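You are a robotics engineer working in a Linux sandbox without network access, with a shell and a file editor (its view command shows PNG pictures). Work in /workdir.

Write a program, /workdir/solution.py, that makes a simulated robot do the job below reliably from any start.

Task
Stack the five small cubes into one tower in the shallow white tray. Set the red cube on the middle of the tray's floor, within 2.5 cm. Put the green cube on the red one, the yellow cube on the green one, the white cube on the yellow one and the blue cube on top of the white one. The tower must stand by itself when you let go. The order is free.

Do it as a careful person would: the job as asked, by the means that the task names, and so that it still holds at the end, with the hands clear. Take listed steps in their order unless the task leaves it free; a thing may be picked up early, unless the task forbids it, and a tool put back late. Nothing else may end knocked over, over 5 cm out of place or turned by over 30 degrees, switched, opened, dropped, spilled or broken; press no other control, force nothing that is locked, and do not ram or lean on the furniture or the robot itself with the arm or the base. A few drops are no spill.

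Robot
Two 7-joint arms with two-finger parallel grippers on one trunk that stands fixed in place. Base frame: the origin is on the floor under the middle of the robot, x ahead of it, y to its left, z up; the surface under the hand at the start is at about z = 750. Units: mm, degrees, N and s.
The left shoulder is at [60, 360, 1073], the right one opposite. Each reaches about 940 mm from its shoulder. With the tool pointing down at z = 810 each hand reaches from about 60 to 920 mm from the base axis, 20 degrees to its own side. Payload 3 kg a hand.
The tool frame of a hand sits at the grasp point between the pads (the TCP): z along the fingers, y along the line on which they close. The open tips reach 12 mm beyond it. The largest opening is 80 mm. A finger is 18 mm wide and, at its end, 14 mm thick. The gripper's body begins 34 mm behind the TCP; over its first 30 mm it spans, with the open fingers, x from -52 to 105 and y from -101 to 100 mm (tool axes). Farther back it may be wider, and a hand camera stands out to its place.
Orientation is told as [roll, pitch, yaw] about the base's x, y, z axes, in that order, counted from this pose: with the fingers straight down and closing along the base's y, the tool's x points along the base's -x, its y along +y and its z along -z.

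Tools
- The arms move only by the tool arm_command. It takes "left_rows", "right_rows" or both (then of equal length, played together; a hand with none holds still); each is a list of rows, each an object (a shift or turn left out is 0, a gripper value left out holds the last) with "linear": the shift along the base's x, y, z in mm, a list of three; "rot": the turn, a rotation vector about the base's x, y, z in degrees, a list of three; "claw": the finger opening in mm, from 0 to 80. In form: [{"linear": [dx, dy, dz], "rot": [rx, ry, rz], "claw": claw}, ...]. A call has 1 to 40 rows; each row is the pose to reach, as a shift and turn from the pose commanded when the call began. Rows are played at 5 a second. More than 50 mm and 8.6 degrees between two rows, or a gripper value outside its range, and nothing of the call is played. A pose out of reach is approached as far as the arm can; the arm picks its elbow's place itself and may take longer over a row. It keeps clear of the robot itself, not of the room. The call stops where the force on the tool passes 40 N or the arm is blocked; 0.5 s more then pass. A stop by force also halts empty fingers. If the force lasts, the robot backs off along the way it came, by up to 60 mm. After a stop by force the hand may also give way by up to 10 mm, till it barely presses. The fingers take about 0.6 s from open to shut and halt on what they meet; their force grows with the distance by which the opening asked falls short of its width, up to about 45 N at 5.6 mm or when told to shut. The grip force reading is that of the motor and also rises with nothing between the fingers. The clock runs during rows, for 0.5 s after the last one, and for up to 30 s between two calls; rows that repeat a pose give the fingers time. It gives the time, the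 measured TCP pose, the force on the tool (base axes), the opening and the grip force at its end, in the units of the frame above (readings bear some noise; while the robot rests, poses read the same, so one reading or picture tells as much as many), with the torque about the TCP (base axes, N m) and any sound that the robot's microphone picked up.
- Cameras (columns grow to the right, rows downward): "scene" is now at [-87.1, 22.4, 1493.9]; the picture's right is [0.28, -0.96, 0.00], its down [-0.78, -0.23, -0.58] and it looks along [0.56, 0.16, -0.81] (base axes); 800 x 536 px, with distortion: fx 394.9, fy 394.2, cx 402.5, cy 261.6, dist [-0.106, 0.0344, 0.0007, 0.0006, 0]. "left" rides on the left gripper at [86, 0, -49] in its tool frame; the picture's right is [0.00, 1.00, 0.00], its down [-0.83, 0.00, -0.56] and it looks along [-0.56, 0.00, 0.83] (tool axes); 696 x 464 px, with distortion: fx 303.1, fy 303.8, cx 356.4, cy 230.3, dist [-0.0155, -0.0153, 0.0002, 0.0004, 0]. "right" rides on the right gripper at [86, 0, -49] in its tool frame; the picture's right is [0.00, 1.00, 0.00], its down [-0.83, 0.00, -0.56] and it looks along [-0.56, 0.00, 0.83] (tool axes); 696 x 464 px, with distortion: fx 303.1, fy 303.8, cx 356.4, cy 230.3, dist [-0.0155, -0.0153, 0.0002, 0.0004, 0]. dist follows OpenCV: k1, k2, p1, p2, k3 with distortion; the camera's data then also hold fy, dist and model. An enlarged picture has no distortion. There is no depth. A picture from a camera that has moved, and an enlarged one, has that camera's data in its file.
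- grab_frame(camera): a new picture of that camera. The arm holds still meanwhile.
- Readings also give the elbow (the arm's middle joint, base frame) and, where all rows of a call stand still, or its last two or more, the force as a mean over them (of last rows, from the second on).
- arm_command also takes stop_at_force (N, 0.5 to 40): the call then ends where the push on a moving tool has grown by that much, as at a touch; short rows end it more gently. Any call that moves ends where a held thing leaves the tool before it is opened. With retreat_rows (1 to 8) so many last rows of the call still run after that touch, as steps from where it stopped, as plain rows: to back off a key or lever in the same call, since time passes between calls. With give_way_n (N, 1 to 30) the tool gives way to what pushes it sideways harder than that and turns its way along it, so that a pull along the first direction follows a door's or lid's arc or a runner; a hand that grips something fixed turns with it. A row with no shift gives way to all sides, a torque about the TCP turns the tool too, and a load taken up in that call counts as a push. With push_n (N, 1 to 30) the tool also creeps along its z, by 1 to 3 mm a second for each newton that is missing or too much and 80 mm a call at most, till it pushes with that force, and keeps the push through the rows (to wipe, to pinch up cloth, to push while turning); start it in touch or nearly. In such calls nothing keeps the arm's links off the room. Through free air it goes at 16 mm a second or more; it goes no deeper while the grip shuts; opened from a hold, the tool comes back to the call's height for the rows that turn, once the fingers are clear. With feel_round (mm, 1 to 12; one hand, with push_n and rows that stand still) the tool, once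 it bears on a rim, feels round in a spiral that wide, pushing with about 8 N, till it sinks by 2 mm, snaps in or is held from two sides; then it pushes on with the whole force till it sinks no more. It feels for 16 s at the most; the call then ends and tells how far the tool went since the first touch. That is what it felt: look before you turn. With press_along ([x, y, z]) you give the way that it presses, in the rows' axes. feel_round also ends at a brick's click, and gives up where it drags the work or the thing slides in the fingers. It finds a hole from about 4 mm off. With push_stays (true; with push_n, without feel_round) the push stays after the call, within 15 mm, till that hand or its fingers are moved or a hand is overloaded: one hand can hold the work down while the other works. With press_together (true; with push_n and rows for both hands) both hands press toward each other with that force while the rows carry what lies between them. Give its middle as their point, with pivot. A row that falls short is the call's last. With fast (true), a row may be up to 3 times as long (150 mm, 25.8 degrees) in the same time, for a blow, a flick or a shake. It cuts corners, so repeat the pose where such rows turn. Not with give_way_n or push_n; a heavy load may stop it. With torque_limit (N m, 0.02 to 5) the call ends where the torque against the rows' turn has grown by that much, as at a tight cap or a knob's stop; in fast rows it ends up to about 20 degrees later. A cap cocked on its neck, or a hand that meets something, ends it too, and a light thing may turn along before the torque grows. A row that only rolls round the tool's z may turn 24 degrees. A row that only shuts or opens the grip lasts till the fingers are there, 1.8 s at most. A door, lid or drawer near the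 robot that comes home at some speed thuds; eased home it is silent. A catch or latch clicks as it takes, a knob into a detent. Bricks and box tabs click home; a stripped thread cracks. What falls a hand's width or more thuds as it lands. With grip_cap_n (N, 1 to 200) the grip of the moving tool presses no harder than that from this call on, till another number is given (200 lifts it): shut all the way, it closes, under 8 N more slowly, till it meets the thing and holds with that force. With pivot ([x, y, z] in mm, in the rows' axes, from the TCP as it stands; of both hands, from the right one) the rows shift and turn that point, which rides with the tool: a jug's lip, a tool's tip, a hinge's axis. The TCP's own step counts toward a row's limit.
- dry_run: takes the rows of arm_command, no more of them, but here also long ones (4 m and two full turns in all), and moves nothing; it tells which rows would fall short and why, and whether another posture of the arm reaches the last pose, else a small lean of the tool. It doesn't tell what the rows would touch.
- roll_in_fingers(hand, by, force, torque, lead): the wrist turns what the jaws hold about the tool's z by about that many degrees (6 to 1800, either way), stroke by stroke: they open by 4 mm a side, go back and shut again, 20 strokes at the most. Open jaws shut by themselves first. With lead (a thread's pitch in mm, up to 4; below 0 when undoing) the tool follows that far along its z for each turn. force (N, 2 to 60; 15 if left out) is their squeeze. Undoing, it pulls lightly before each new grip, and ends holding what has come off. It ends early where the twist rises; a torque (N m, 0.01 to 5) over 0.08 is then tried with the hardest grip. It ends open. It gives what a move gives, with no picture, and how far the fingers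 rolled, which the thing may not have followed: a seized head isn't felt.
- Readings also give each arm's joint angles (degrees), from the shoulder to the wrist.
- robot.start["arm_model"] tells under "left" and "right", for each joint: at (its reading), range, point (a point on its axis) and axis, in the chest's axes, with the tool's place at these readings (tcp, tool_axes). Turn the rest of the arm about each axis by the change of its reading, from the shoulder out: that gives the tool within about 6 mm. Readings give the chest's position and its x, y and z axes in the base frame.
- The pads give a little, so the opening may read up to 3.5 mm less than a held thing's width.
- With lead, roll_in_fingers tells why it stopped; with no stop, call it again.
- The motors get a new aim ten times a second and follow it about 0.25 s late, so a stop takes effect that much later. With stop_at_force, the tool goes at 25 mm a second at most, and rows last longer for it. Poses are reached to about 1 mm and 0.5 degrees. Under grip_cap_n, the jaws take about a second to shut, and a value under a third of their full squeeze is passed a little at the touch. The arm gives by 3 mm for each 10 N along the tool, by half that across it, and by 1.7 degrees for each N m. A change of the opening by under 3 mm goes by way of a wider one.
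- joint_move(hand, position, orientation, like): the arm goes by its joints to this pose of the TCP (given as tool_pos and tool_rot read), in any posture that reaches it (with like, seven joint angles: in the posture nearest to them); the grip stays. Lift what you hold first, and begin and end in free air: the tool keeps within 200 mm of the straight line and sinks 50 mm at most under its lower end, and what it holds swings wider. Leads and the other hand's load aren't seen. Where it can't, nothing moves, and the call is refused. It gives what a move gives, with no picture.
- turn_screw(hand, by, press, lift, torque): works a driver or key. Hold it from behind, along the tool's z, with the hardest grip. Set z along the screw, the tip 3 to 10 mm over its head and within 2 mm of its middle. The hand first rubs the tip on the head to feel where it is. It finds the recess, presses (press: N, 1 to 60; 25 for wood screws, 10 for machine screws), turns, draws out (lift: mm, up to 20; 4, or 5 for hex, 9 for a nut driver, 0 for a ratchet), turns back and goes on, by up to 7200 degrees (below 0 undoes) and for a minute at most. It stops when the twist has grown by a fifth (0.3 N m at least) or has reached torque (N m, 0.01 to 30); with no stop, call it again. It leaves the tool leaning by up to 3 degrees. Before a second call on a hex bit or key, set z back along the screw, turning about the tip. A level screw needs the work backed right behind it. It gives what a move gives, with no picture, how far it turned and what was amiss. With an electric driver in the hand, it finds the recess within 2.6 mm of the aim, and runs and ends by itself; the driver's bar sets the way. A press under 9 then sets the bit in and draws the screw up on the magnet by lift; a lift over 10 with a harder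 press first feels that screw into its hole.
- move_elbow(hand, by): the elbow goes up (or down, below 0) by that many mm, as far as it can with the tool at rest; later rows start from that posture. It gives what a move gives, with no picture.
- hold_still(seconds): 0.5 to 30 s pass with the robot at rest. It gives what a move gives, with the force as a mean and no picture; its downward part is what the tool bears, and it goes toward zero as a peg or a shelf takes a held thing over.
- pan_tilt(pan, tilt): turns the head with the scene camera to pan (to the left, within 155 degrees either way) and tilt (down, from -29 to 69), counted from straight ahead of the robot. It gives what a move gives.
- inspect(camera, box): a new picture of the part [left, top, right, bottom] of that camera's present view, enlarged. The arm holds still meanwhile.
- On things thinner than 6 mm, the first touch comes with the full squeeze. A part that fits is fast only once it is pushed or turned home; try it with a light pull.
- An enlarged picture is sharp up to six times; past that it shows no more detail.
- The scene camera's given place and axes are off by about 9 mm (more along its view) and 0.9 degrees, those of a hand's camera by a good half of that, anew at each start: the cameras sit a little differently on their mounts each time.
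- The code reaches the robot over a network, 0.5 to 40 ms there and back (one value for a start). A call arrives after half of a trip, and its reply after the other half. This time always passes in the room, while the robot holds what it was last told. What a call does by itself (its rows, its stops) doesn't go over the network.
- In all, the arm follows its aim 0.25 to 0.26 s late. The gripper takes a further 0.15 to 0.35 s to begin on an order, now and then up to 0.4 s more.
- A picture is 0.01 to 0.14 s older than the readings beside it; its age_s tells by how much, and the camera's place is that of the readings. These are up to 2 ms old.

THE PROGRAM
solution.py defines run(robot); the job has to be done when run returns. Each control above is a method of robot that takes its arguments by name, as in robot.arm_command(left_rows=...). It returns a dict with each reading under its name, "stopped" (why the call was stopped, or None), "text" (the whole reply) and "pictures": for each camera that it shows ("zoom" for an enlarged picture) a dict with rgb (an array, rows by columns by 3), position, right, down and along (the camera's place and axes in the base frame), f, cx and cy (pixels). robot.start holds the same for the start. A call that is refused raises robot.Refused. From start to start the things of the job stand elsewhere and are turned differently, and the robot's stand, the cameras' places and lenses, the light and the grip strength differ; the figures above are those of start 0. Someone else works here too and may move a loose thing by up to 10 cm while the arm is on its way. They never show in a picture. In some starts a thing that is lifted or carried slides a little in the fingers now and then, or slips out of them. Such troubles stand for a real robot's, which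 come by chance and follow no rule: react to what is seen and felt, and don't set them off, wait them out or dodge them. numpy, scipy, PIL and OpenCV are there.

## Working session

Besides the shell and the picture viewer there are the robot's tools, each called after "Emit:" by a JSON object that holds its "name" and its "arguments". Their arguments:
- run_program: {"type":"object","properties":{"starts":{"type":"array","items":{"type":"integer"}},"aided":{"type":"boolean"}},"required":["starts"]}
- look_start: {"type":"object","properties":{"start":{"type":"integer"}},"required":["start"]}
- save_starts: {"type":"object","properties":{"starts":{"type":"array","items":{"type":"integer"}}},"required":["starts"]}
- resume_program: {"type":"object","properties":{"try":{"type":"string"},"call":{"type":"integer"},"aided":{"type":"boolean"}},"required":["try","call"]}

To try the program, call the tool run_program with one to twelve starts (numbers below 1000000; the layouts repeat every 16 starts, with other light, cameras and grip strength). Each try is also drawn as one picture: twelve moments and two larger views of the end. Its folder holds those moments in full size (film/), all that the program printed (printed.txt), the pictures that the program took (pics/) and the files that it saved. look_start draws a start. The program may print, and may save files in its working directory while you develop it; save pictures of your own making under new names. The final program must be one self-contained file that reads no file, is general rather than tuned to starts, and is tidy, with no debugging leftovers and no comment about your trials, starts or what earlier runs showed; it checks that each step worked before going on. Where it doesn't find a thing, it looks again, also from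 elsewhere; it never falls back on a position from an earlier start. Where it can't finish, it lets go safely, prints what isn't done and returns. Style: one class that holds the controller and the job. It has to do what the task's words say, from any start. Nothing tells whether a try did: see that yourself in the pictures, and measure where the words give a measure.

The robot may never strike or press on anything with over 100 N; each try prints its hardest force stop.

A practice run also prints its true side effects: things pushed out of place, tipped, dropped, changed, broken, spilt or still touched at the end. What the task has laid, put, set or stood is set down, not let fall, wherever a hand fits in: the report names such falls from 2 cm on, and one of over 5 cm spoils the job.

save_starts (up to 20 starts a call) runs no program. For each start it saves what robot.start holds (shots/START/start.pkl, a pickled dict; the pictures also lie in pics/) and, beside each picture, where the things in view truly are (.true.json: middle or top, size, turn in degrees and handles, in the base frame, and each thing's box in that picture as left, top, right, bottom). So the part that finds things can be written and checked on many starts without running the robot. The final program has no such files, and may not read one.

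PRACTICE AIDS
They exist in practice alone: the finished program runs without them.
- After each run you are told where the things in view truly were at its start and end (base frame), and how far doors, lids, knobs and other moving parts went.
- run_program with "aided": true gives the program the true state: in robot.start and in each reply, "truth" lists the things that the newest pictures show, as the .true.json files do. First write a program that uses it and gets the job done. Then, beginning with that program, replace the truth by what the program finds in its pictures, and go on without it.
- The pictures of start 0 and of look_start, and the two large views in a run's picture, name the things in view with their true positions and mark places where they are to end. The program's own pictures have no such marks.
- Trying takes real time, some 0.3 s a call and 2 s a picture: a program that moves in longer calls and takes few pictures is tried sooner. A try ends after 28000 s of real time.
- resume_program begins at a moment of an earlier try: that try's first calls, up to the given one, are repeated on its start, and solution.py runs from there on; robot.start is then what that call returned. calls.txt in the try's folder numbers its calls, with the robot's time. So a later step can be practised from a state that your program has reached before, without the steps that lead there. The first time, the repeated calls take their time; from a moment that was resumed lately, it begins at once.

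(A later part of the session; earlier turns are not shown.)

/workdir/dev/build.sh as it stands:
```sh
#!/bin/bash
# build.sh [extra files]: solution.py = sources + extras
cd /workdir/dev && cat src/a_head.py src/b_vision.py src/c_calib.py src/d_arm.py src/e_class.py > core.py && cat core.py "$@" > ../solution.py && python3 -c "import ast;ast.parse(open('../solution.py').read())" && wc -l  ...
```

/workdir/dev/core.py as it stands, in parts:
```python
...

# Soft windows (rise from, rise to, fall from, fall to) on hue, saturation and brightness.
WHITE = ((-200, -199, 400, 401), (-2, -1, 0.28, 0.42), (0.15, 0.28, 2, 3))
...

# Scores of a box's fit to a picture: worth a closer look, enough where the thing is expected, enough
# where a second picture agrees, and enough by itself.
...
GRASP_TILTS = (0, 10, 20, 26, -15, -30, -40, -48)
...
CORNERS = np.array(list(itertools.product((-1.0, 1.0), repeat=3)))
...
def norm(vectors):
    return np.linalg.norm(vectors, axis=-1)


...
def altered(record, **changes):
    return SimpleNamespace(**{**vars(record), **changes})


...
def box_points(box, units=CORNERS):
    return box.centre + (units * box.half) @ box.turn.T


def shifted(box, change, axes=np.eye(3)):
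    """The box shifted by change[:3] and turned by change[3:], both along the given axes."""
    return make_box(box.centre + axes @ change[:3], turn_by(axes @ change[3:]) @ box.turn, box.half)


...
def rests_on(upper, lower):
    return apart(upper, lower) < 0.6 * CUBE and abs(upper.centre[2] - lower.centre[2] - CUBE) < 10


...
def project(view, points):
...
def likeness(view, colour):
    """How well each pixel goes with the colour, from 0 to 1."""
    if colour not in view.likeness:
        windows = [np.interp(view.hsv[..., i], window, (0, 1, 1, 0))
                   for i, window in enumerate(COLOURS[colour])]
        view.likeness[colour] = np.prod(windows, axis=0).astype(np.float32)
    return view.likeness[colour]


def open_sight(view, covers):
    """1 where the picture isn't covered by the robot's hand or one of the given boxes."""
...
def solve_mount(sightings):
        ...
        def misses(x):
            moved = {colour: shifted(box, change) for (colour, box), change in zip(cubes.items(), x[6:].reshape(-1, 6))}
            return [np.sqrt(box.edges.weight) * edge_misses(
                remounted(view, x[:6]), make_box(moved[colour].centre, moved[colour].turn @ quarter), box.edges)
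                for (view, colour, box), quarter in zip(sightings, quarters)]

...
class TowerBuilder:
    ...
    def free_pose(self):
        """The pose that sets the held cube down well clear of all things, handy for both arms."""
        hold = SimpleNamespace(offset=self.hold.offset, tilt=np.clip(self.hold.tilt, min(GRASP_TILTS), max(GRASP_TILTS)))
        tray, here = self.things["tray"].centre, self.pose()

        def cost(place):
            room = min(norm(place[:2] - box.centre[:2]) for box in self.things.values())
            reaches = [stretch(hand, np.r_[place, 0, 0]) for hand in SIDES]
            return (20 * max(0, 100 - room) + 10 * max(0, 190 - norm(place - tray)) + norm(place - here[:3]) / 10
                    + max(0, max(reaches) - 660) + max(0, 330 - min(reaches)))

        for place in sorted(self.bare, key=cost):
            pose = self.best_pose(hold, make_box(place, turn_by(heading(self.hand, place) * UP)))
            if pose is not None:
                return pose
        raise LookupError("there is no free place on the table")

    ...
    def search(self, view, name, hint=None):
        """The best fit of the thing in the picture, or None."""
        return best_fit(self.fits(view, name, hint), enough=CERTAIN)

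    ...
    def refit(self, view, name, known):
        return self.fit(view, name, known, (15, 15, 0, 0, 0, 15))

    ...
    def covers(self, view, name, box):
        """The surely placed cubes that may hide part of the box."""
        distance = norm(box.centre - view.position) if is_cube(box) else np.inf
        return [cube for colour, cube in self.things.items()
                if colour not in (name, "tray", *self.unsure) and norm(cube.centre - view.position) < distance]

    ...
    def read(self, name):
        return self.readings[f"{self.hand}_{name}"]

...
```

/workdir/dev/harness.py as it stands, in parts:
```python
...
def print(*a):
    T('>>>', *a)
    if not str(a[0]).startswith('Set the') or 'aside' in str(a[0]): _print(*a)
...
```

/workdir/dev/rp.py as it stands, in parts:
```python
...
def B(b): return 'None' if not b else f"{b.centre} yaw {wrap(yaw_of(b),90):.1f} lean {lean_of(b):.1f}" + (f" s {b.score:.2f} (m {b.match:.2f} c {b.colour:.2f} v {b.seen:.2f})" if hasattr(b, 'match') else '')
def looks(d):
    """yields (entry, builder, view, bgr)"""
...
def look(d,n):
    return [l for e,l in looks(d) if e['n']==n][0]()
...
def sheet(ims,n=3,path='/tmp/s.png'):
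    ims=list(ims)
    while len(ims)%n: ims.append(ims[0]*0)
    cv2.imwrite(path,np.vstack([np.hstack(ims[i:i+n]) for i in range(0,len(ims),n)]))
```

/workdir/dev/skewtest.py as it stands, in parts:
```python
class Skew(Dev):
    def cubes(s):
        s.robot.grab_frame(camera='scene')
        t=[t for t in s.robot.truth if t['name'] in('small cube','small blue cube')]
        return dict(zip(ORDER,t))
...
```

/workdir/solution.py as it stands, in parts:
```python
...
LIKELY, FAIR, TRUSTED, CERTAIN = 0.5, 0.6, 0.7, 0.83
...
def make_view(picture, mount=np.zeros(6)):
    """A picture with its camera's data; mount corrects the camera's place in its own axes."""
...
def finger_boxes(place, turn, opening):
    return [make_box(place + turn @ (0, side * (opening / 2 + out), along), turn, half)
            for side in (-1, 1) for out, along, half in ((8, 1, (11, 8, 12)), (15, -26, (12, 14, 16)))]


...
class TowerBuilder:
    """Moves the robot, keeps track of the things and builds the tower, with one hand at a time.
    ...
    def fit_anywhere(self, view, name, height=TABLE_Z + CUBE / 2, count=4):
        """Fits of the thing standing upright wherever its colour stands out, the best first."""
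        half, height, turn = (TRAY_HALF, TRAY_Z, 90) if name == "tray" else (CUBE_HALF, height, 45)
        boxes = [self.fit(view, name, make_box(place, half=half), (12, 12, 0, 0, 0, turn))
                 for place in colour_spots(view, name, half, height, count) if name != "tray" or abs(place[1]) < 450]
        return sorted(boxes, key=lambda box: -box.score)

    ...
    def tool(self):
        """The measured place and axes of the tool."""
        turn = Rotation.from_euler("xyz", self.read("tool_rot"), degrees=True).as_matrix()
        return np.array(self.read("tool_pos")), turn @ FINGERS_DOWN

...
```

```bash
cd /workdir && ls runs | tail -32 | tr '\n' ' '; echo; grep -n "grasp blue" runs/023_start212/trace.txt; awk '/^grasp blue/{f=1} f' runs/023_start212/trace.txt | cut -c1-200 | head -70; ls runs/023_start212/pics | tail -25 | tr '\n' ' '
```

```text
012_start42 013_start10 014_start123457 014_start31416 014_start500010 014_start777778 014_start864203 014_start90005 015_start12 015_start13 015_start14 015_start15 016_start12 016_start13 016_start14 016_start15 017_start13 017_start14 017_start16 017_start17 017_start28 017_start31 018_start18 018_start19 018_start20 018_start26 023_start18 023_start204 023_start212 023_start239 023_start246 023_start266 
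222:grasp blue left [851.9 111.3 776.2 -21.5  21.1] open 72 cost 25 direct True set() stretch 687
229: regrasp blue left [851.1 110.2 779.5 -22.7  19.6] open 72 cost 24 direct True set() stretch 689
283:grasp blue left [ 848.1  109.2  778.7 -201.5  -15.3] open 72 cost 39 direct True set() stretch 698
291: regrasp blue left [ 850.1  111.2  777.7 -203.1  -15.7] open 72 cost 40 direct True set() stretch 698
grasp blue left [851.9 111.3 776.2 -21.5  21.1] open 72 cost 25 direct True set() stretch 687
  #104 t185 l n1 [ 527.7 -138.9  995.    -8.4    9.9] err [ 0.1  0.2 -0.1] F [-0.2 -0.6  0. ] o 71.4 g 0.0  
  #105 t188 l n14 [851.8 111.1 840.8 -21.2  21.3] err [-0.1 -0.2  0.6] F [ 0.  -0.2  0.4] o 71.4 g 0.1  
  #106 look left
      refit blue [851.1 110.2 773.5] yaw -22.7 lean 0.4 s 0.64 (m 1.00 c 0.45 v 1.00)
    search blue [851.1 110.2 773.5] yaw -22.7 lean 0.4 s 0.64 (m 1.00 c 0.45 v 1.00) 2.9s
    note blue [851.1 110.2 773.5] yaw -22.7 lean 0.4 s 0.64 (m 1.00 c 0.45 v 1.00)
 regrasp blue left [851.1 110.2 779.5 -22.7  19.6] open 72 cost 24 direct True set() stretch 689
  #107 t192 l n3 [851.6 110.9 839.5 -22.6  19.7] err [ 0.5  0.7 -1.3] F [-0.5  0.6  0. ] o 71.4 g 0.0  
  #108 t193 l n3 [850.9 109.5 841.1 -23.1  19.4] err [-0.2 -0.7  0.3] F [-0.4  0.  -0.9] o 71.4 g 0.1  
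  #109 t197 l n15 [851.4 110.2 779.5 -22.8  19.6] err [ 0.3  0.  -0. ] F [ 0.7 -0.8 -0.1] o 71.4 g 0.1 {'stop_at_force': 5} 
  #110 look left
      refit blue [850.3 109.8 773.8] yaw -22.9 lean 0.2 s 0.04 (m 0.98 c 0.03 v 1.00)
>>> Looking again: the blue cube is no longer between the fingers
find white
  #111 t199 l n6 [851.3 110.2 843.5 -22.5  19.5] err [-0.1  0.  -0. ] F [ 0.3 -0.6 -0.2] o 71.4 g 0.1  
  #112 t202 l n13 [ 526.2  -78.7 1063.7  -43.3   10. ] err [0.2 0.4 0.6] F [ 0.3  0.8 -0.8] o 71.4 g 0.1  
  #113 look left
      refit white [ 600.5 -149.3  894.5] yaw 3.3 lean 1.7 s 1.00 (m 1.00 c 1.00 v 1.00)
    note white [ 600.5 -149.3  894.5] yaw 3.3 lean 1.7 s 1.00 (m 1.00 c 1.00 v 1.00)
      refit green [ 600.6 -150.3  813.1] yaw 0.7 lean 0.6 s 0.59 (m 0.83 c 0.50 v 0.77)
      refit red [ 599.9 -150.7  773.7] yaw 0.9 lean 0.6 s 0.32 (m 0.67 c 0.34 v 1.00)
      refit tray [ 599.3 -149.9  763.1] yaw 0.1 lean 0.0 s 0.97 (m 0.97 c 0.72 v 0.88)
    note tray [ 599.3 -149.9  763.1] yaw 0.1 lean 0.0 s 0.97 (m 0.97 c 0.72 v 0.88)
find yellow
  #114 t204 l n4 [ 525.9  -78.7 1022.9  -43.3   10. ] err [-0.5  0.8 -0.4] F [-0.2  0.4  0. ] o 71.4 g 0.1  
  #115 look left
    note yellow [ 600.3 -149.1  855. ] yaw 1.4 lean 0.8 s 1.00 (m 1.00 c 0.84 v 0.71)
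    note green [ 599.7 -151.7  813.4] yaw 1.3 lean 0.2 s 1.00 (m 1.00 c 1.00 v 0.72)
    note red [ 599.3 -152.4  774.2] yaw 0.5 lean 0.4 s 1.00 (m 1.00 c 1.00 v 0.69)
find blue
  #116 t206 l n11 [754.  140.9 940.8 -17.6  10. ] err [-0.3  0.1 -1.1] F [-0.3  0.2  0.2] o 71.4 g 0.1  
  #117 look left
      refit blue [850.2 109.3 773.5] yaw -22.8 lean 1.0 s 0.37 (m 0.94 c 0.27 v 1.00)
      refit blue [850.2 109.3 773.5] yaw -22.8 lean 1.0 s 0.37 (m 0.94 c 0.27 v 1.00)
    search blue [850.2 109.3 773.5] yaw -22.8 lean 1.0 s 0.37 (m 0.94 c 0.27 v 1.00) 4.1s
  #118 t213 l n11 [775.9  42.2 941.6  42.6  10. ] err [-0.3  0.6 -0.3] F [-0.5  0.  -0.1] o 71.4 g 0.1  
  #119 look left
      refit blue [851.7 110.5 771.7] yaw -22.5 lean 0.6 s 0.59 (m 0.86 c 0.48 v 1.00)
      refit blue [851.7 110.5 771.7] yaw -22.5 lean 0.6 s 0.59 (m 0.86 c 0.48 v 1.00)
      refit blue [851.8 110.6 771.6] yaw -22.5 lean 0.8 s 0.59 (m 0.86 c 0.48 v 1.00)
    search blue [851.7 110.5 771.7] yaw -22.5 lean 0.6 s 0.59 (m 0.86 c 0.48 v 1.00) 4.1s
  #120 t221 l n16 [807.  167.9 912.2 -52.5  10. ] err [ 0.2 -1.1  1. ] F [-1.1 -0.5  0. ] o 71.4 g 0.0  
  #121 look left
      refit blue [850.9 110.2 773. ] yaw -23.5 lean 1.0 s 0.26 (m 1.00 c 0.18 v 1.00)
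      refit blue [850.9 110.2 773. ] yaw -23.5 lean 1.0 s 0.26 (m 1.00 c 0.18 v 1.00)
      refit blue [851.  110.2 772.9] yaw -23.3 lean 1.0 s 0.26 (m 1.00 c 0.18 v 1.00)
    search blue [850.9 110.2 773. ] yaw -23.5 lean 1.0 s 0.26 (m 1.00 c 0.18 v 1.00) 4.3s
  #122 t227 l n6 [829.  210.  942.3 -77.3   9.9] err [-0.2  0.6  0.4] F [0.  0.3 0.2] o 71.4 g 0.0  
  #123 look left
      refit blue [850.7 108.7 772.1] yaw -23.4 lean 1.3 s 0.11 (m 1.00 c 0.08 v 1.00)
      refit blue [850.7 108.7 772.1] yaw -23.4 lean 1.3 s 0.11 (m 1.00 c 0.08 v 1.00)
      refit blue [850.7 108.7 772. ] yaw -23.3 lean 1.4 s 0.11 (m 1.00 c 0.08 v 1.00)
    search blue [1058.9  216.6  770.4] yaw -0.4 lean 0.2 s 0.18 (m 0.29 c 0.43 v 1.00) 4.3s
  #124 t235 l n14 [ 400.3  399.1 1029.1   -0.1    0.4] err [ 0.3 -0.9 -0.9] F [ 0.8 -0.2 -0.4] o 71.4 g 0.0  
  #126 overlook
  #127 t241 r n17 [838.3 -66.1 936.   20.5   9.9] err [-0.7 -0.1  0.6] F [-1.2 -0.1  0.1] o 56.3 g 0.1  
  #128 look right
      refit blue [848.1 109.2 773.2] yaw -21.5 lean 0.4 s 0.92 (m 0.92 c 0.73 v 1.00)
    note blue [848.1 109.2 773.2] yaw -21.5 lean 0.4 s 0.92 (m 0.92 c 0.73 v 1.00)
    STOCK [('blue', [848.0, 109.0, 773.0], -22, 0), ('tray', [599.0, -150.0, 763.0], 0, 0), ('red', [599.0, -152.0, 774.0], 0, 0), ('green', [600.0, -152.0, 813.0], 1, 0), ('yellow', [600.0, -149.0, 8
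grasp blue left [ 848.1  109.2  778.7 -201.5  -15.3] open 72 cost 39 direct True set() stretch 698
  #129 t245 r n17 [ 400.7 -400.3 1029.3    0.1    0.4] err [ 0.7 -0.3 -0.7] F [ 0.4 -0.2  0.4] o 56.3 g 0.1  
  #130 t249 l n17 [ 624.6  254.1  937.1 -100.9   -7.6] err [0.1 0.1 0.9] F [0.  0.5 0.3] o 71.4 g 0.0  
  #131 t253 l n17 [ 846.7  109.6  842.9 -201.7  -15.2] err [-1.4  0.4 -0.3] F [0.  0.  0.3] o 71.4 g 0.1  
  #132 look left
      refit blue [850.1 111.2 772.2] yaw -23.1 lean 0.8 s 0.94 (m 0.94 c 0.82 v 1.00)
    search blue [850.1 111.2 772.2] yaw -23.1 lean 0.8 s 0.94 (m 0.94 c 0.82 v 1.00) 0.2s
    note blue [850.1 111.2 772.2] yaw -23.1 lean 0.8 s 0.94 (m 0.94 c 0.82 v 1.00)
 regrasp blue left [ 850.1  111.2  777.7 -203.1  -15.7] open 72 cost 40 direct True set() stretch 698
140_left.png 142_left.json 142_left.png 144_left.json 144_left.png 147_left.json 147_left.png 149_left.json 149_left.png 152_left.json 152_left.png 155_scene.json 155_scene.png 157_right.json 157_right.png 162_left.json 162_left.png 165_left.json 165_left.png 170_left.json 170_left.png 174_left.json 174_left.png 178_left.json 178_left.png 
```

```bash
cd /workdir && tail -22 runs/023_start18/trace.txt | cut -c1-220; cat dev/rp.py
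```

```text
      refit tray [ 548.5 -101.2  762.3] yaw -0.1 lean 0.1 s 1.00 (m 1.00 c 1.00 v 0.84)
    note tray [ 548.5 -101.2  762.3] yaw -0.1 lean 0.1 s 1.00 (m 1.00 c 1.00 v 0.84)
grasp yellow right [ 812.9 -243.3  771.8   20.3    0.4] open 72 cost 6 direct True set() stretch 679
  #63 t110 r n1 [ 459.9 -146.6  980.6   27.9    9.7] err [0.3 0.1 0. ] F [ 0.   0.5 -0.7] o 71.5 g 0.0  
  #64 t112 r n12 [ 813.1 -244.4  837.8   20.2    0.6] err [ 0.2 -1.1  0. ] F [ 0.  -0.2 -0.7] o 71.5 g 0.0  
  #65 look right
      refit yellow [ 811.8 -243.4  768.6] yaw 20.0 lean 0.4 s 0.99 (m 0.99 c 1.00 v 1.00)
    search yellow [ 811.8 -243.4  768.6] yaw 20.0 lean 0.4 s 0.99 (m 0.99 c 1.00 v 1.00) 0.0s
    note yellow [ 811.8 -243.4  768.6] yaw 20.0 lean 0.4 s 0.99 (m 0.99 c 1.00 v 1.00)
 regrasp yellow right [ 811.8 -243.4  772.6   20.     0.2] open 72 cost 4 direct True set() stretch 679
  #66 t114 r n3 [ 811.9 -242.3  838.    20.2    0.1] err [0.1 1.1 0.2] F [-0.2 -0.3  0.1] o 71.5 g 0.1  
  #67 t118 r n16 [ 811.7 -243.   773.1   19.7    0.1] err [-0.1  0.4  0.5] F [0.3 0.1 0.1] o 71.5 g 0.0 {'stop_at_force': 5} 
  #68 look right
      refit yellow [ 812.3 -243.2  768.6] yaw 20.0 lean 0.4 s 1.00 (m 1.00 c 0.92 v 0.72)
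  #69 t119 r n1 [ 811.7 -243.5  773.3   19.7    0.2] err [ 0.  -0.5  0.2] F [ 0.3  0.4 -0.6] o 39.5 g 28.7  
!!! FAULT ('giveup', 'yellow')
>>> Not done, as of a test. Still to stack: yellow, white, blue
  #70 t120 r n7 [ 812.  -243.4  773.3   19.7    0.2] err [ 0.3  0.1 13.3] F [0.4 0.3 0.6] o 39.5 g 28.4 {'stop_at_force': 3} ["stopped in row 3 (right hand): the force on the tool changed by as much as was asked; the com
  #71 t122 r n1 [ 811.3 -243.5  773.2   19.7    0.2] err [-0.7 -0.1 -0.1] F [0.5 0.7 0.6] o 55.6 g 0.0  
  #72 t123 r n6 [ 811.7 -243.3  838.8   19.7    0.2] err [ 0.4  0.2 -0.5] F [0.4 0.  1.2] o 55.6 g 0.1  
  #73 t127 r n15 [ 399.2 -400.6 1030.3    0.4    0.3] err [-0.8 -0.6  0.3] F [-0.4 -0.6  0.1] o 55.6 g 0.0  
cpu 19.498984848
import sys,glob,time,pickle,json,os
exec(''.join(open('/workdir/dev/src/'+f).read() for f in('a_head.py','b_vision.py','c_calib.py','d_arm.py','e_class.py')))
np.set_printoptions(suppress=True,precision=1,linewidth=200)
def B(b): return 'None' if not b else f"{b.centre} yaw {wrap(yaw_of(b),90):.1f} lean {lean_of(b):.1f}" + (f" s {b.score:.2f} (m {b.match:.2f} c {b.colour:.2f} v {b.seen:.2f})" if hasattr(b, 'match') else '')
def looks(d):
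    """yields (entry, builder, view, bgr)"""
    d=d if '/' in d else '/workdir/runs/'+d
    L=pickle.load(open(d+'/looks.pkl','rb'))
    P=sorted(p for p in glob.glob(d+'/pics/*.png') if 'scene' not in p and '/000_' not in p)
    assert len(P)==len(L),(len(P),len(L))
    for e,p in zip(L,P):
        def load(e=e,p=p):
            pic=json.load(open(p[:-4]+'.json')); bgr=cv2.imread(p); pic['rgb']=bgr[...,::-1]
            j=TowerBuilder(SimpleNamespace(start=e['read'])); j.hand=e['hand']; j.unsure=set(e['unsure'])
            j.things={k:make_box(**b) for k,b in e['things'].items()}; j.hold=e['hold'] and SimpleNamespace(**e['hold'])
            v=make_view(pic,np.zeros(6) if e['mount'] is None else e['mount']); v.hidden=finger_boxes(*j.tool(),j.read('opening'))
            return j,v,bgr
        yield e,load
def look(d,n):
    return [l for e,l in looks(d) if e['n']==n][0]()
def drawbox(im,view,b,col=(255,0,255),s=1):
    q=project(view,box_points(b)); f=faces_seen(view,b.centre,b.turn,b.half)
    for (a,c),k in zip(EDGES,f):
        if k: cv2.line(im,tuple(((q[a]+.5)*s*16-8).astype(int)),tuple(((q[c]+.5)*s*16-8).astype(int)),col,1,cv2.LINE_AA,4)
def crop(im,view,b,size=500,draw=True,pad=1.3):
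    q=project(view,box_points(b)); c=(q.min(0)+q.max(0))/2; r=(q.max(0)-q.min(0)).max()/2*pad; s=size/2/r
    M=np.array([[s,0,size/2-s*c[0]],[0,s,size/2-s*c[1]]]); out=cv2.warpAffine(im,M,(size,size),flags=cv2.INTER_CUBIC)
    if draw:
        q=q*s+M[:,2]; f=faces_seen(view,b.centre,b.turn,b.half)
        for (a,c),k in zip(EDGES,f):
            if k: cv2.line(out,tuple((q[a]*16).astype(int)),tuple((q[c]*16).astype(int)),(255,0,255),1,cv2.LINE_AA,4)
    return out
def sheet(ims,n=3,path='/tmp/s.png'):
    ims=list(ims)
    while len(ims)%n: ims.append(ims[0]*0)
    cv2.imwrite(path,np.vstack([np.hstack(ims[i:i+n]) for i in range(0,len(ims),n)]))
```

```bash
cd /workdir/dev && cat > t28.py <<'E'
from rp import *
ims=[]
for n in (106,110,117,119,121,123,128,132,113):
    j,v,bgr=look('023_start212',n)
    name='blue' if n!=113 else 'green'
    b=j.refit(v,name,j.things[name])
    inside=np.zeros(bgr.shape[:2],np.uint8); cv2.fillConvexPoly(inside,cv2.convexHull(project(v,box_points(b,CORNERS*.85)).round().astype(np.int32)),1)
    h=v.hsv[inside>0]
    print(n,B(b),'hsv pct',np.round(np.percentile(h,[10,50,90],axis=0).T,2).tolist(),'rgb',np.median(bgr[inside>0],axis=0)[::-1])
    ims.append(cv2.resize(bgr,(464,309)))
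sheet(ims,3)
E
python3 t28.py
```

```text
106 [851.1 110.2 773.5] yaw -22.7 lean 0.4 s 0.64 (m 1.00 c 0.45 v 1.00) hsv pct [[183.08, 191.27, 196.92], [0.54, 0.66, 0.71], [1.0, 1.0, 1.0]] rgb [ 86. 222. 255.]
110 [850.3 109.8 773.8] yaw -22.9 lean 0.2 s 0.04 (m 0.98 c 0.03 v 1.00) hsv pct [[179.95, 181.67, 189.16], [0.49, 0.56, 0.67], [1.0, 1.0, 1.0]] rgb [111. 251. 255.]
117 [850.2 109.3 773.5] yaw -22.8 lean 1.0 s 0.37 (m 0.94 c 0.27 v 1.00) hsv pct [[180.17, 191.52, 193.54], [0.53, 0.68, 0.69], [1.0, 1.0, 1.0]] rgb [ 82. 220. 255.]
119 [851.7 110.5 771.7] yaw -22.5 lean 0.6 s 0.59 (m 0.86 c 0.48 v 1.00) hsv pct [[185.14, 192.08, 205.48], [0.6, 0.67, 0.88], [0.48, 1.0, 1.0]] rgb [ 84. 220. 254.]
121 [850.9 110.2 773. ] yaw -23.5 lean 1.0 s 0.26 (m 1.00 c 0.18 v 1.00) hsv pct [[180.1, 189.4, 192.51], [0.53, 0.67, 0.69], [0.99, 1.0, 1.0]] rgb [ 84. 225. 255.]
123 [850.7 108.7 772.1] yaw -23.4 lean 1.3 s 0.11 (m 1.00 c 0.08 v 1.00) hsv pct [[180.07, 188.53, 190.75], [0.53, 0.65, 0.67], [0.99, 1.0, 1.0]] rgb [ 88. 230. 255.]
128 [848.1 109.2 773.2] yaw -21.5 lean 0.4 s 0.92 (m 0.92 c 0.73 v 1.00) hsv pct [[195.01, 203.2, 204.86], [0.64, 0.89, 0.91], [0.34, 0.46, 0.79]] rgb [ 13.  74. 116.]
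132 [850.1 111.2 772.2] yaw -23.1 lean 0.8 s 0.94 (m 0.94 c 0.82 v 1.00) hsv pct [[194.01, 195.5, 205.26], [0.66, 0.69, 0.79], [0.64, 1.0, 1.0]] rgb [ 80. 210. 255.]
113 [ 600.7 -150.3  812.9] yaw 0.7 lean 0.6 s 0.38 (m 0.65 c 0.42 v 1.00) hsv pct [[48.3, 64.94, 138.63], [0.37, 0.55, 0.74], [0.67, 0.96, 1.0]] rgb [226. 230. 144.]
```

View /tmp/s.png

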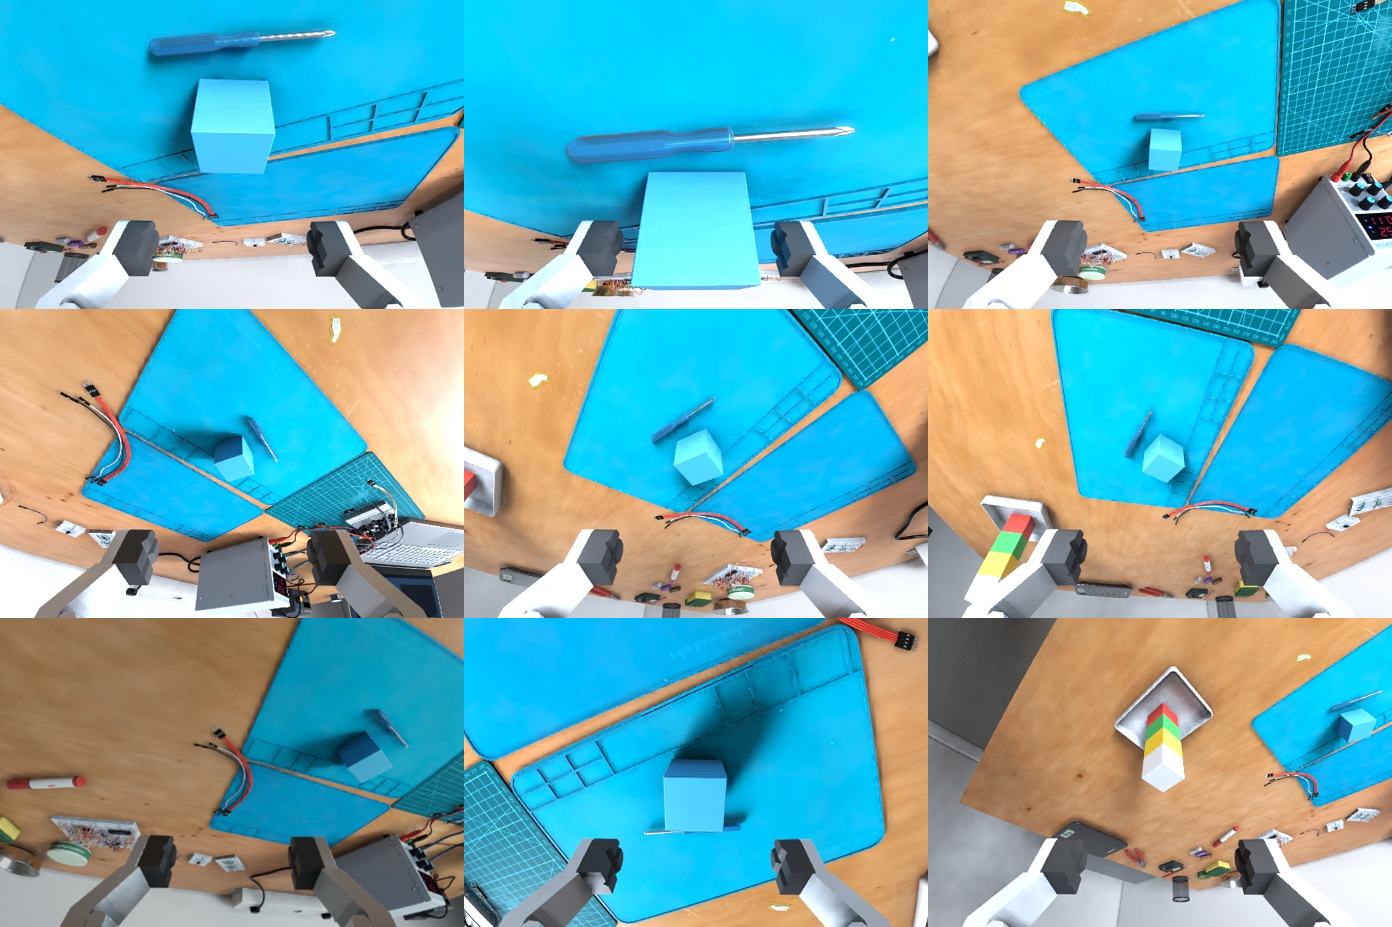

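```bash
cd /workdir && python3 - <<'E'
import re,glob,collections
import numpy as np
rows=collections.defaultdict(list)
for f in sorted(glob.glob('runs/*/trace.txt')):
    if int(f.split('/')[1][:3])<9: continue
    last=None
    for l in open(f):
        m=re.search(r'#(\d+) look',l)
        if m: last=m.group(1)
        m=re.search(r'(note|hold) ?(\w*) \[.*s ([\d.]+) \(m ([\d.]+) c ([\d.]+) v ([\d.]+)\)',l)
        if m: rows[m.group(1)+' '+m.group(2)].append((float(m.group(5)),float(m.group(4)),f.split('/')[1],last))
for k,v in sorted(rows.items()):
    v.sort(); print(k,len(v),'c pct',np.percentile([x[0] for x in v],[0,2,10,50]).round(2),'m pct',np.percentile([x[1] for x in v],[0,2,10,50]).round(2),v[:4])
E
```

```text
hold  343 c pct [0.61 0.78 0.93 1.  ] m pct [0.4  0.9  0.97 1.  ] [(0.61, 1.0, '018_start26', '162'), (0.73, 1.0, '018_start26', '166'), (0.77, 1.0, '017_start17', '78'), (0.78, 0.97, '023_start246', '38')]
note blue 129 c pct [0.45 0.73 0.88 1.  ] m pct [0.71 0.74 0.84 0.97] [(0.45, 1.0, '023_start212', '106'), (0.71, 1.0, '023_start212', '147'), (0.72, 1.0, '023_start239', '127'), (0.73, 0.92, '023_start212', '128')]
note green 284 c pct [0.93 1.   1.   1.  ] m pct [0.84 0.95 0.98 1.  ] [(0.93, 0.96, '017_start17', '67'), (0.97, 1.0, '017_start17', '62'), (0.98, 0.93, '023_start212', '21'), (0.99, 0.95, '018_start19', '70')]
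note red 308 c pct [0.93 1.   1.   1.  ] m pct [0.82 0.95 1.   1.  ] [(0.93, 0.82, '017_start13', '43'), (0.99, 0.98, '016_start13', '66'), (1.0, 0.83, '017_start13', '51'), (1.0, 0.84, '017_start31', '41')]
note tray 263 c pct [0.7  0.74 0.98 1.  ] m pct [0.69 0.7  0.91 1.  ] [(0.7, 0.83, '018_start18', '79'), (0.7, 0.86, '018_start18', '122'), (0.72, 0.94, '017_start13', '41'), (0.72, 0.97, '023_start212', '113')]
note white 202 c pct [0.91 0.98 1.   1.  ] m pct [0.72 0.87 0.95 1.  ] [(0.91, 0.99, '014_start90005', '79'), (0.94, 0.97, '014_start90005', '12'), (0.96, 1.0, '023_start204', '12'), (0.97, 0.98, '017_start31', '174')]
note yellow 250 c pct [0.84 0.96 1.   1.  ] m pct [0.83 0.91 0.95 1.  ] [(0.84, 1.0, '023_start212', '103'), (0.84, 1.0, '023_start212', '115'), (0.84, 1.0, '023_start212', '147'), (0.84, 1.0, '023_start212', '91')]
```

```bash
cd /workdir/dev && cat > t29.py <<'E'
from rp import *
import collections
# gather the pixels of each cube from near views of many runs; then see how the windows hold under more gain
px=collections.defaultdict(list)
for d in sorted(glob.glob('/workdir/runs/0[12]*/looks.pkl')):
    d=os.path.dirname(d)
    if not os.path.basename(d).startswith(('023','013','015')): continue
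    try: L=list(looks(d))
    except Exception as ex: print(d,ex); continue
    for e,load in L:
        if e['mount'] is None: continue
        j,v,bgr=load()
        items=[(n,b) for n,b in j.things.items() if n!='tray' and norm(b.centre-v.position)<300]
        for n,b in items:
            f=j.refit(v,n,b)
            if getattr(f,'match',0)>0.9 and f.seen>0.7 and norm(f.centre-b.centre)<5 and not any(rests_on(o,b) for k,o in j.things.items() if k not in('tray',n)):
                ins=np.zeros(bgr.shape[:2],np.uint8); cv2.fillConvexPoly(ins,cv2.convexHull(project(v,box_points(f,CORNERS*.85)).round().astype(np.int32)),1)
                ins=ins*open_sight(v,j.covers(v,n,f))
                p=cv2.GaussianBlur(bgr[...,::-1].astype(np.float32),(0,0),.7)[ins>0]
                if len(p)>50: px[n].append((os.path.basename(d),e['n'],p[np.random.choice(len(p),400)]))
pickle.dump(dict(px),open('/tmp/px.pkl','wb')); print({k:len(v) for k,v in px.items()})
E
time python3 t29.py
cat > t30.py <<'E'
from rp import *
px=pickle.load(open('/tmp/px.pkl','rb'))
for n,L in px.items():
    for g in (0.4,1,1.2,1.4):
        c=[];H=[]
        for d,k,p in L:
            rgb=np.clip(p*g,0,255)[None].astype(np.float32); hsv=cv2.cvtColor(rgb/255,cv2.COLOR_RGB2HSV); hsv[...,0]=(hsv[...,0]+60)%360-60
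            c.append(likeness(SimpleNamespace(hsv=hsv,likeness={}),n).mean()); H.append(np.median(hsv[0],axis=0))
        H=np.array(H)
        print(n,g,'share',np.round(np.percentile(c,[0,2,10,50]),2).tolist(),'hue',np.percentile(H[:,0],[0,50,100]).round().tolist(),'sat',np.percentile(H[:,1],[0,50,100]).round(2).tolist(),'val',np.percentile(H[:,2],[0,50,100]).round(2).tolist(),L[int(np.argmin(c))][:2])
E
python3 t30.py
```

```text
{'red': 17, 'green': 22, 'yellow': 21, 'white': 23, 'blue': 17}
red 0.4 share [0.8, 0.86, 0.99, 1.0] hue [2.0, 3.0, 6.0] sat [0.63, 0.68, 0.82] val [0.16, 0.29, 0.4] ('023_start246', 29)
red 1 share [0.81, 0.87, 1.0, 1.0] hue [2.0, 3.0, 6.0] sat [0.63, 0.68, 0.82] val [0.41, 0.74, 1.0] ('023_start246', 29)
red 1.2 share [0.81, 0.87, 1.0, 1.0] hue [2.0, 3.0, 6.0] sat [0.56, 0.68, 0.82] val [0.49, 0.88, 1.0] ('023_start246', 29)
red 1.4 share [0.81, 0.84, 0.93, 1.0] hue [2.0, 3.0, 6.0] sat [0.48, 0.67, 0.82] val [0.58, 1.0, 1.0] ('023_start246', 29)
green 0.4 share [0.49, 0.61, 0.81, 0.99] hue [112.0, 132.0, 139.0] sat [0.57, 0.61, 0.63] val [0.08, 0.2, 0.25] ('023_start212', 51)
green 1 share [0.99, 0.99, 1.0, 1.0] hue [112.0, 132.0, 139.0] sat [0.57, 0.61, 0.63] val [0.21, 0.49, 0.62] ('023_start212', 63)
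green 1.2 share [0.99, 0.99, 1.0, 1.0] hue [112.0, 132.0, 139.0] sat [0.57, 0.61, 0.63] val [0.25, 0.59, 0.75] ('023_start212', 63)
green 1.4 share [0.99, 0.99, 1.0, 1.0] hue [112.0, 132.0, 139.0] sat [0.57, 0.61, 0.63] val [0.29, 0.68, 0.87] ('023_start212', 63)
yellow 0.4 share [0.25, 0.44, 0.77, 0.97] hue [42.0, 50.0, 54.0] sat [0.73, 0.77, 0.9] val [0.13, 0.27, 0.33] ('023_start212', 69)
yellow 1 share [0.92, 0.94, 0.97, 1.0] hue [42.0, 50.0, 54.0] sat [0.73, 0.77, 0.9] val [0.32, 0.67, 0.82] ('023_start18', 68)
yellow 1.2 share [0.92, 0.93, 0.97, 1.0] hue [42.0, 50.0, 54.0] sat [0.73, 0.77, 0.9] val [0.38, 0.8, 0.98] ('023_start18', 68)
yellow 1.4 share [0.87, 0.89, 0.97, 1.0] hue [42.0, 50.0, 60.0] sat [0.69, 0.76, 0.9] val [0.44, 0.94, 1.0] ('023_start266', 88)
white 0.4 share [0.24, 0.33, 0.69, 1.0] hue [21.0, 204.0, 218.0] sat [0.0, 0.06, 0.28] val [0.19, 0.36, 0.4] ('023_start204', 87)
white 1 share [0.82, 0.88, 0.98, 1.0] hue [21.0, 204.0, 218.0] sat [0.0, 0.06, 0.28] val [0.47, 0.89, 1.0] ('023_start212', 29)
white 1.2 share [0.82, 0.88, 0.98, 1.0] hue [0.0, 60.0, 208.0] sat [0.0, 0.02, 0.28] val [0.57, 1.0, 1.0] ('023_start212', 29)
white 1.4 share [0.82, 0.88, 0.98, 1.0] hue [0.0, 0.0, 204.0] sat [0.0, 0.0, 0.28] val [0.66, 1.0, 1.0] ('023_start212', 29)
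blue 0.4 share [0.02, 0.04, 0.14, 0.85] hue [182.0, 201.0, 205.0] sat [0.57, 0.74, 0.85] val [0.18, 0.35, 0.4] ('023_start212', 110)
blue 1 share [0.02, 0.04, 0.14, 0.85] hue [182.0, 201.0, 205.0] sat [0.57, 0.74, 0.85] val [0.44, 0.88, 1.0] ('023_start212', 110)
blue 1.2 share [0.0, 0.0, 0.0, 0.71] hue [180.0, 198.0, 205.0] sat [0.48, 0.72, 0.85] val [0.53, 1.0, 1.0] ('023_start212', 106)
blue 1.4 share [0.0, 0.0, 0.0, 0.15] hue [180.0, 190.0, 205.0] sat [0.4, 0.7, 0.85] val [0.62, 1.0, 1.0] ('023_start212', 106)
real	0m26.808s
user	0m26.544s
sys	0m0.409s
```

```bash
cd /workdir/dev && cp -r src src_v4 && python3 - <<'E'
import re
def sub(f,a,b):
    s=open('src/'+f).read(); assert s.count(a)==1,(f,a,s.count(a)); open('src/'+f,'w').write(s.replace(a,b))
s=open('src/a_head.py').read()
old=s[s.index('# Soft windows'):s.index('# Scores of')]
sub('a_head.py',old,'''# The shades of each colour: soft windows (rise from, rise to, fall from, fall to) on hue, saturation
# and brightness. Where a camera is overexposed, yellow turns pale and blue turns cyan.
LIT, OVEREXPOSED = (0.05, 0.12, 2, 3), (0.92, 0.98, 2, 3)
WHITE = [((-200, -199, 400, 401), (-2, -1, 0.28, 0.42), (0.15, 0.28, 2, 3))]
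COLOURS = {
    "red": [((-20, -10, 11, 19), (0.3, 0.45, 2, 3), LIT)],
    "green": [((85, 100, 152, 168), (0.25, 0.4, 2, 3), LIT)],
    "yellow": [((33, 41, 68, 80), (0.45, 0.62, 2, 3), (0.1, 0.2, 2, 3)),
               ((50, 56, 68, 80), (0.3, 0.45, 2, 3), OVEREXPOSED)],
    "blue": [((189, 197, 218, 235), (0.35, 0.5, 0.84, 1.02), LIT),
             ((170, 177, 218, 235), (0.25, 0.38, 0.84, 1.02), OVEREXPOSED)],
    "white": WHITE,
    "tray": WHITE,
}

''')
sub('b_vision.py','''        windows = [np.interp(view.hsv[..., i], window, (0, 1, 1, 0))
                   for i, window in enumerate(COLOURS[colour])]
        view.likeness[colour] = np.prod(windows, axis=0).astype(np.float32)
''','''        shades = [[np.interp(view.hsv[..., i], window, (0, 1, 1, 0)) for i, window in enumerate(shade)]
                  for shade in COLOURS[colour]]
        view.likeness[colour] = np.prod(shades, axis=1).max(axis=0).astype(np.float32)
''')
sub('c_calib.py','''            moved = {colour: shifted(box, change) for (colour, box), change in zip(cubes.items(), x[6:].reshape(-1, 6))}
''','''            moved = dict(zip(cubes, map(shifted, cubes.values(), x[6:].reshape(-1, 6))))
''')
sub('e_class.py','''        hold = SimpleNamespace(offset=self.hold.offset, tilt=np.clip(self.hold.tilt, min(GRASP_TILTS), max(GRASP_TILTS)))
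''','''        hold = altered(self.hold, tilt=np.clip(self.hold.tilt, min(GRASP_TILTS), max(GRASP_TILTS)))
''')
for i,f in enumerate(('a_head.py','b_vision.py','c_calib.py','d_arm.py','e_class.py')):
    s=open('src/'+f).read().strip('\n')+'\n'
    open('src/'+f,'w').write(('\n\n' if i else '')+s)
E
./build.sh; python3 t30.py | grep -E "^(blue|yellow)"; python3 t28.py | cut -c1-90; python3 -m pyflakes core.py; python3 -m pycodestyle --max-line-length=120 core.py | head; awk 'length > 116 {print FNR": "length}' core.py
```

```text
1056 core.py
yellow 0.4 share [0.25, 0.44, 0.77, 0.97] hue [42.0, 50.0, 54.0] sat [0.73, 0.77, 0.9] val [0.13, 0.27, 0.33] ('023_start212', 69)
yellow 1 share [0.92, 0.94, 0.97, 1.0] hue [42.0, 50.0, 54.0] sat [0.73, 0.77, 0.9] val [0.32, 0.67, 0.82] ('023_start18', 68)
yellow 1.2 share [0.92, 0.94, 0.97, 1.0] hue [42.0, 50.0, 54.0] sat [0.73, 0.77, 0.9] val [0.38, 0.8, 0.98] ('023_start18', 68)
yellow 1.4 share [0.92, 0.94, 0.97, 1.0] hue [42.0, 50.0, 60.0] sat [0.69, 0.76, 0.9] val [0.44, 0.94, 1.0] ('023_start18', 68)
blue 0.4 share [0.02, 0.04, 0.14, 0.85] hue [182.0, 201.0, 205.0] sat [0.57, 0.74, 0.85] val [0.18, 0.35, 0.4] ('023_start212', 110)
blue 1 share [0.87, 0.89, 0.97, 1.0] hue [182.0, 201.0, 205.0] sat [0.57, 0.74, 0.85] val [0.44, 0.88, 1.0] ('023_start204', 117)
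blue 1.2 share [0.87, 0.89, 0.97, 1.0] hue [180.0, 198.0, 205.0] sat [0.48, 0.72, 0.85] val [0.53, 1.0, 1.0] ('023_start212', 147)
blue 1.4 share [0.73, 0.76, 0.88, 1.0] hue [180.0, 190.0, 205.0] sat [0.4, 0.7, 0.85] val [0.62, 1.0, 1.0] ('023_start212', 147)
106 [851.1 110.2 773.5] yaw -22.7 lean 0.4 s 1.00 (m 1.00 c 1.00 v 1.00) hsv pct [[183.08,
110 [850.3 109.8 773.8] yaw -22.8 lean 0.2 s 0.98 (m 0.98 c 1.00 v 1.00) hsv pct [[179.95,
117 [850.2 109.3 773.5] yaw -22.8 lean 1.1 s 0.94 (m 0.94 c 1.00 v 1.00) hsv pct [[180.17,
119 [851.8 110.6 771.6] yaw -22.4 lean 0.6 s 0.86 (m 0.86 c 0.93 v 1.00) hsv pct [[185.1, 
121 [850.9 110.2 773. ] yaw -23.3 lean 1.0 s 1.00 (m 1.00 c 1.00 v 1.00) hsv pct [[180.1, 
123 [850.7 108.7 772.1] yaw -23.4 lean 1.3 s 1.00 (m 1.00 c 1.00 v 1.00) hsv pct [[180.07,
128 [848.1 109.2 773.2] yaw -21.5 lean 0.4 s 0.92 (m 0.92 c 0.73 v 1.00) hsv pct [[195.01,
132 [850.1 111.2 772.2] yaw -23.1 lean 0.8 s 0.94 (m 0.94 c 1.00 v 1.00) hsv pct [[194.01,
113 [ 600.7 -150.3  812.9] yaw 0.7 lean 0.6 s 0.38 (m 0.65 c 0.42 v 1.00) hsv pct [[48.3, 
910: 117
925: 117
python3.13: No module named pyflakes
python3.13: No module named pycodestyle
```

```bash
cd /workdir/dev && cat t27.py; ls; ls ../shots | wc -l
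```

```text
from rp import *
from common import load
R={c:[] for c in THINGS}; crops={c:[] for c in THINGS}; info=[]
for i in list(range(32))+list(range(200,280)):
    _,cubes,tray=load(i%16); s=pickle.load(open(f'/workdir/shots/{i}/start.pkl','rb'))
    for cam in ('left','right'):
        pic=s['pictures'][cam]; v=make_view(pic); j=TowerBuilder(SimpleNamespace(start=s)); j.hand=cam
        v.hidden=finger_boxes(*j.tool(),80); sight=open_sight(v,[]); rgb=np.asarray(pic['rgb'])
        info.append((i,cam,np.median(rgb),np.median(v.hsv[...,0]),np.median(v.hsv[...,1])))
        for c,t in list(cubes.items())+[('tray',tray)]:
            b=make_box(t['centre'],turn_by(t['yaw']*UP)) if c!='tray' else make_box([*t['centre'][:2],TRAY_Z],half=TRAY_HALF)
            if sample(sight,project(v,box_points(b,CORNERS*1.1)),outside=0).min()<.5 or norm(b.centre-v.position)>480: continue
            f=j.refit(v,c,b); R[c].append((f.score,f.colour,i,cam)); crops[c].append(crop(rgb[...,::-1].copy(),v,f,160,False,1.6))
ims=[]
for c in THINGS:
    o=np.argsort([min(r[0],r[1]) for r in R[c]])
    print(c,len(o),[(round(float(R[c][k][0]),2),round(float(R[c][k][1]),2),R[c][k][2],R[c][k][3][0]) for k in o[:8]])
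    ims+=[crops[c][k] for k in o[:8]]
sheet(ims,8)
for k,n in ((2,'bright'),(3,'hue'),(4,'sat')):
    o=sorted(info,key=lambda x:x[k]); print(n,[(a[0],a[1][0],round(float(a[k]),2)) for a in o[:4]+o[-4:]])
aided_collect.py
build.sh
colstat.py
common.py
core.py
dist.py
fault.py
harness.py
layouts.json
ov.py
plans.txt
reachtest.py
rp.py
sheet.py
skewtest.py
src
src_v3
src_v4
stage.py
t1.py
t10.py
t11.py
t12.py
t2.py
t20.py
t21.py
t22.py
t23.py
t24.py
t25.py
t26.py
t27.py
t28.py
t29.py
t2s.py
t3.py
t30.py
t4.py
t5.py
t6.py
t7.py
t8.py
t9.py
tv.py
112
```

```bash
cd /workdir/dev && cat > t31.py <<'E'
from rp import *
from common import load
import collections
res=collections.Counter()
for i in list(range(32))+list(range(200,280)):
    _,cubes,tray=load(i%16); s=pickle.load(open(f'/workdir/shots/{i}/start.pkl','rb'))
    for cam in ('left','right','scene'):
        pic=dict(s['pictures'][cam])
        pic['rgb']=np.clip(np.asarray(pic['rgb'],float)*1.35,0,255)
        v=make_view(pic); j=TowerBuilder(SimpleNamespace(start=s))
        if cam!='scene': j.hand=cam; v.hidden=finger_boxes(*j.tool(),80)
        for c in ('blue','yellow'):
            for b in j.fit_anywhere(v,c):
                true=norm(b.centre[:2]-np.array(cubes[c]['centre'][:2]))<45
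                if b.score>LIKELY: res[c,cam=='scene',bool(true),'certain' if b.score>CERTAIN else 'trusted' if b.score>TRUSTED else 'likely']+=1
                if not true and b.score>TRUSTED: print(i,cam,c,B(b))
for k in sorted(res): print(k,res[k])
E
time python3 t31.py
python3 - <<'E'
import ast,re,collections
src=open('/workdir/solution.py').read(); t=ast.parse(src)
names=[n.name for n in ast.walk(t) if isinstance(n,(ast.FunctionDef,ast.ClassDef))]+[x.id for n in t.body if isinstance(n,ast.Assign) for g in n.targets for x in ast.walk(g) if isinstance(x,ast.Name)]
names+=list({n.attr for n in ast.walk(t) if isinstance(n,ast.Attribute) and isinstance(n.ctx,ast.Store)})
names+=list({n.id for n in ast.walk(t) if isinstance(n,ast.Name) and isinstance(n.ctx,ast.Store)})
print('used once:',[n for n in set(names) if len(re.findall(r'\b'+n+r'\b',src))<2])
print([l for l in src.split('\n') if re.search(r'open\(|truth|pickle|trial|\btry \d|start \d',l)])
E
```

```text
6 scene blue [775.5 501.6 771.5] yaw 26.2 lean 0.2 s 0.70 (m 0.70 c 0.71 v 1.00)
24 scene blue [844.1 171.5 770.6] yaw -23.4 lean 0.1 s 0.86 (m 0.86 c 0.98 v 1.00)
24 scene blue [844.  171.4 770.7] yaw -23.3 lean 0.1 s 0.84 (m 0.84 c 0.98 v 1.00)
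31 scene blue [805.6 161.8 769.2] yaw -18.1 lean 0.3 s 0.71 (m 0.71 c 0.98 v 1.00)
31 scene yellow [ 886.  -300.2  769.9] yaw -4.7 lean 0.2 s 1.00 (m 1.00 c 1.00 v 1.00)
31 scene yellow [ 880.4 -298.5  773.6] yaw -4.1 lean 0.1 s 0.99 (m 0.99 c 1.00 v 1.00)
31 scene yellow [ 885.6 -300.   770.2] yaw -3.7 lean 0.1 s 0.99 (m 0.99 c 1.00 v 1.00)
31 scene yellow [ 891.2 -301.6  766.5] yaw -3.1 lean 0.1 s 0.93 (m 0.93 c 1.00 v 1.00)
225 scene blue [911.5 170.6 767.9] yaw 2.9 lean 0.4 s 1.00 (m 1.00 c 0.99 v 1.00)
226 scene blue [735.5 552.9 770.9] yaw 21.9 lean 0.1 s 0.71 (m 0.73 c 0.69 v 1.00)
274 scene blue [780.2 535.1 769.8] yaw 3.1 lean 0.2 s 0.71 (m 0.71 c 0.77 v 1.00)
('blue', False, False, 'likely') 8
('blue', False, True, 'certain') 217
('blue', False, True, 'likely') 83
('blue', False, True, 'trusted') 158
('blue', True, False, 'certain') 3
('blue', True, False, 'likely') 63
('blue', True, False, 'trusted') 4
('blue', True, True, 'certain') 42
('blue', True, True, 'likely') 46
('blue', True, True, 'trusted') 106
('yellow', False, True, 'certain') 399
('yellow', False, True, 'likely') 68
('yellow', False, True, 'trusted') 45
('yellow', True, False, 'certain') 4
('yellow', True, True, 'certain') 246
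('yellow', True, True, 'likely') 50
('yellow', True, True, 'trusted') 70
used once: ['__init__']
[]
real	4m51.457s
user	4m35.361s
sys	0m8.530s
```

```bash
cd /workdir/dev && ./build.sh && cmp core.py ../solution.py && md5sum ../solution.py
```

```text
1056 core.py
caac0ec16c592f3ee207b1f5a3c889a8  ../solution.py
```

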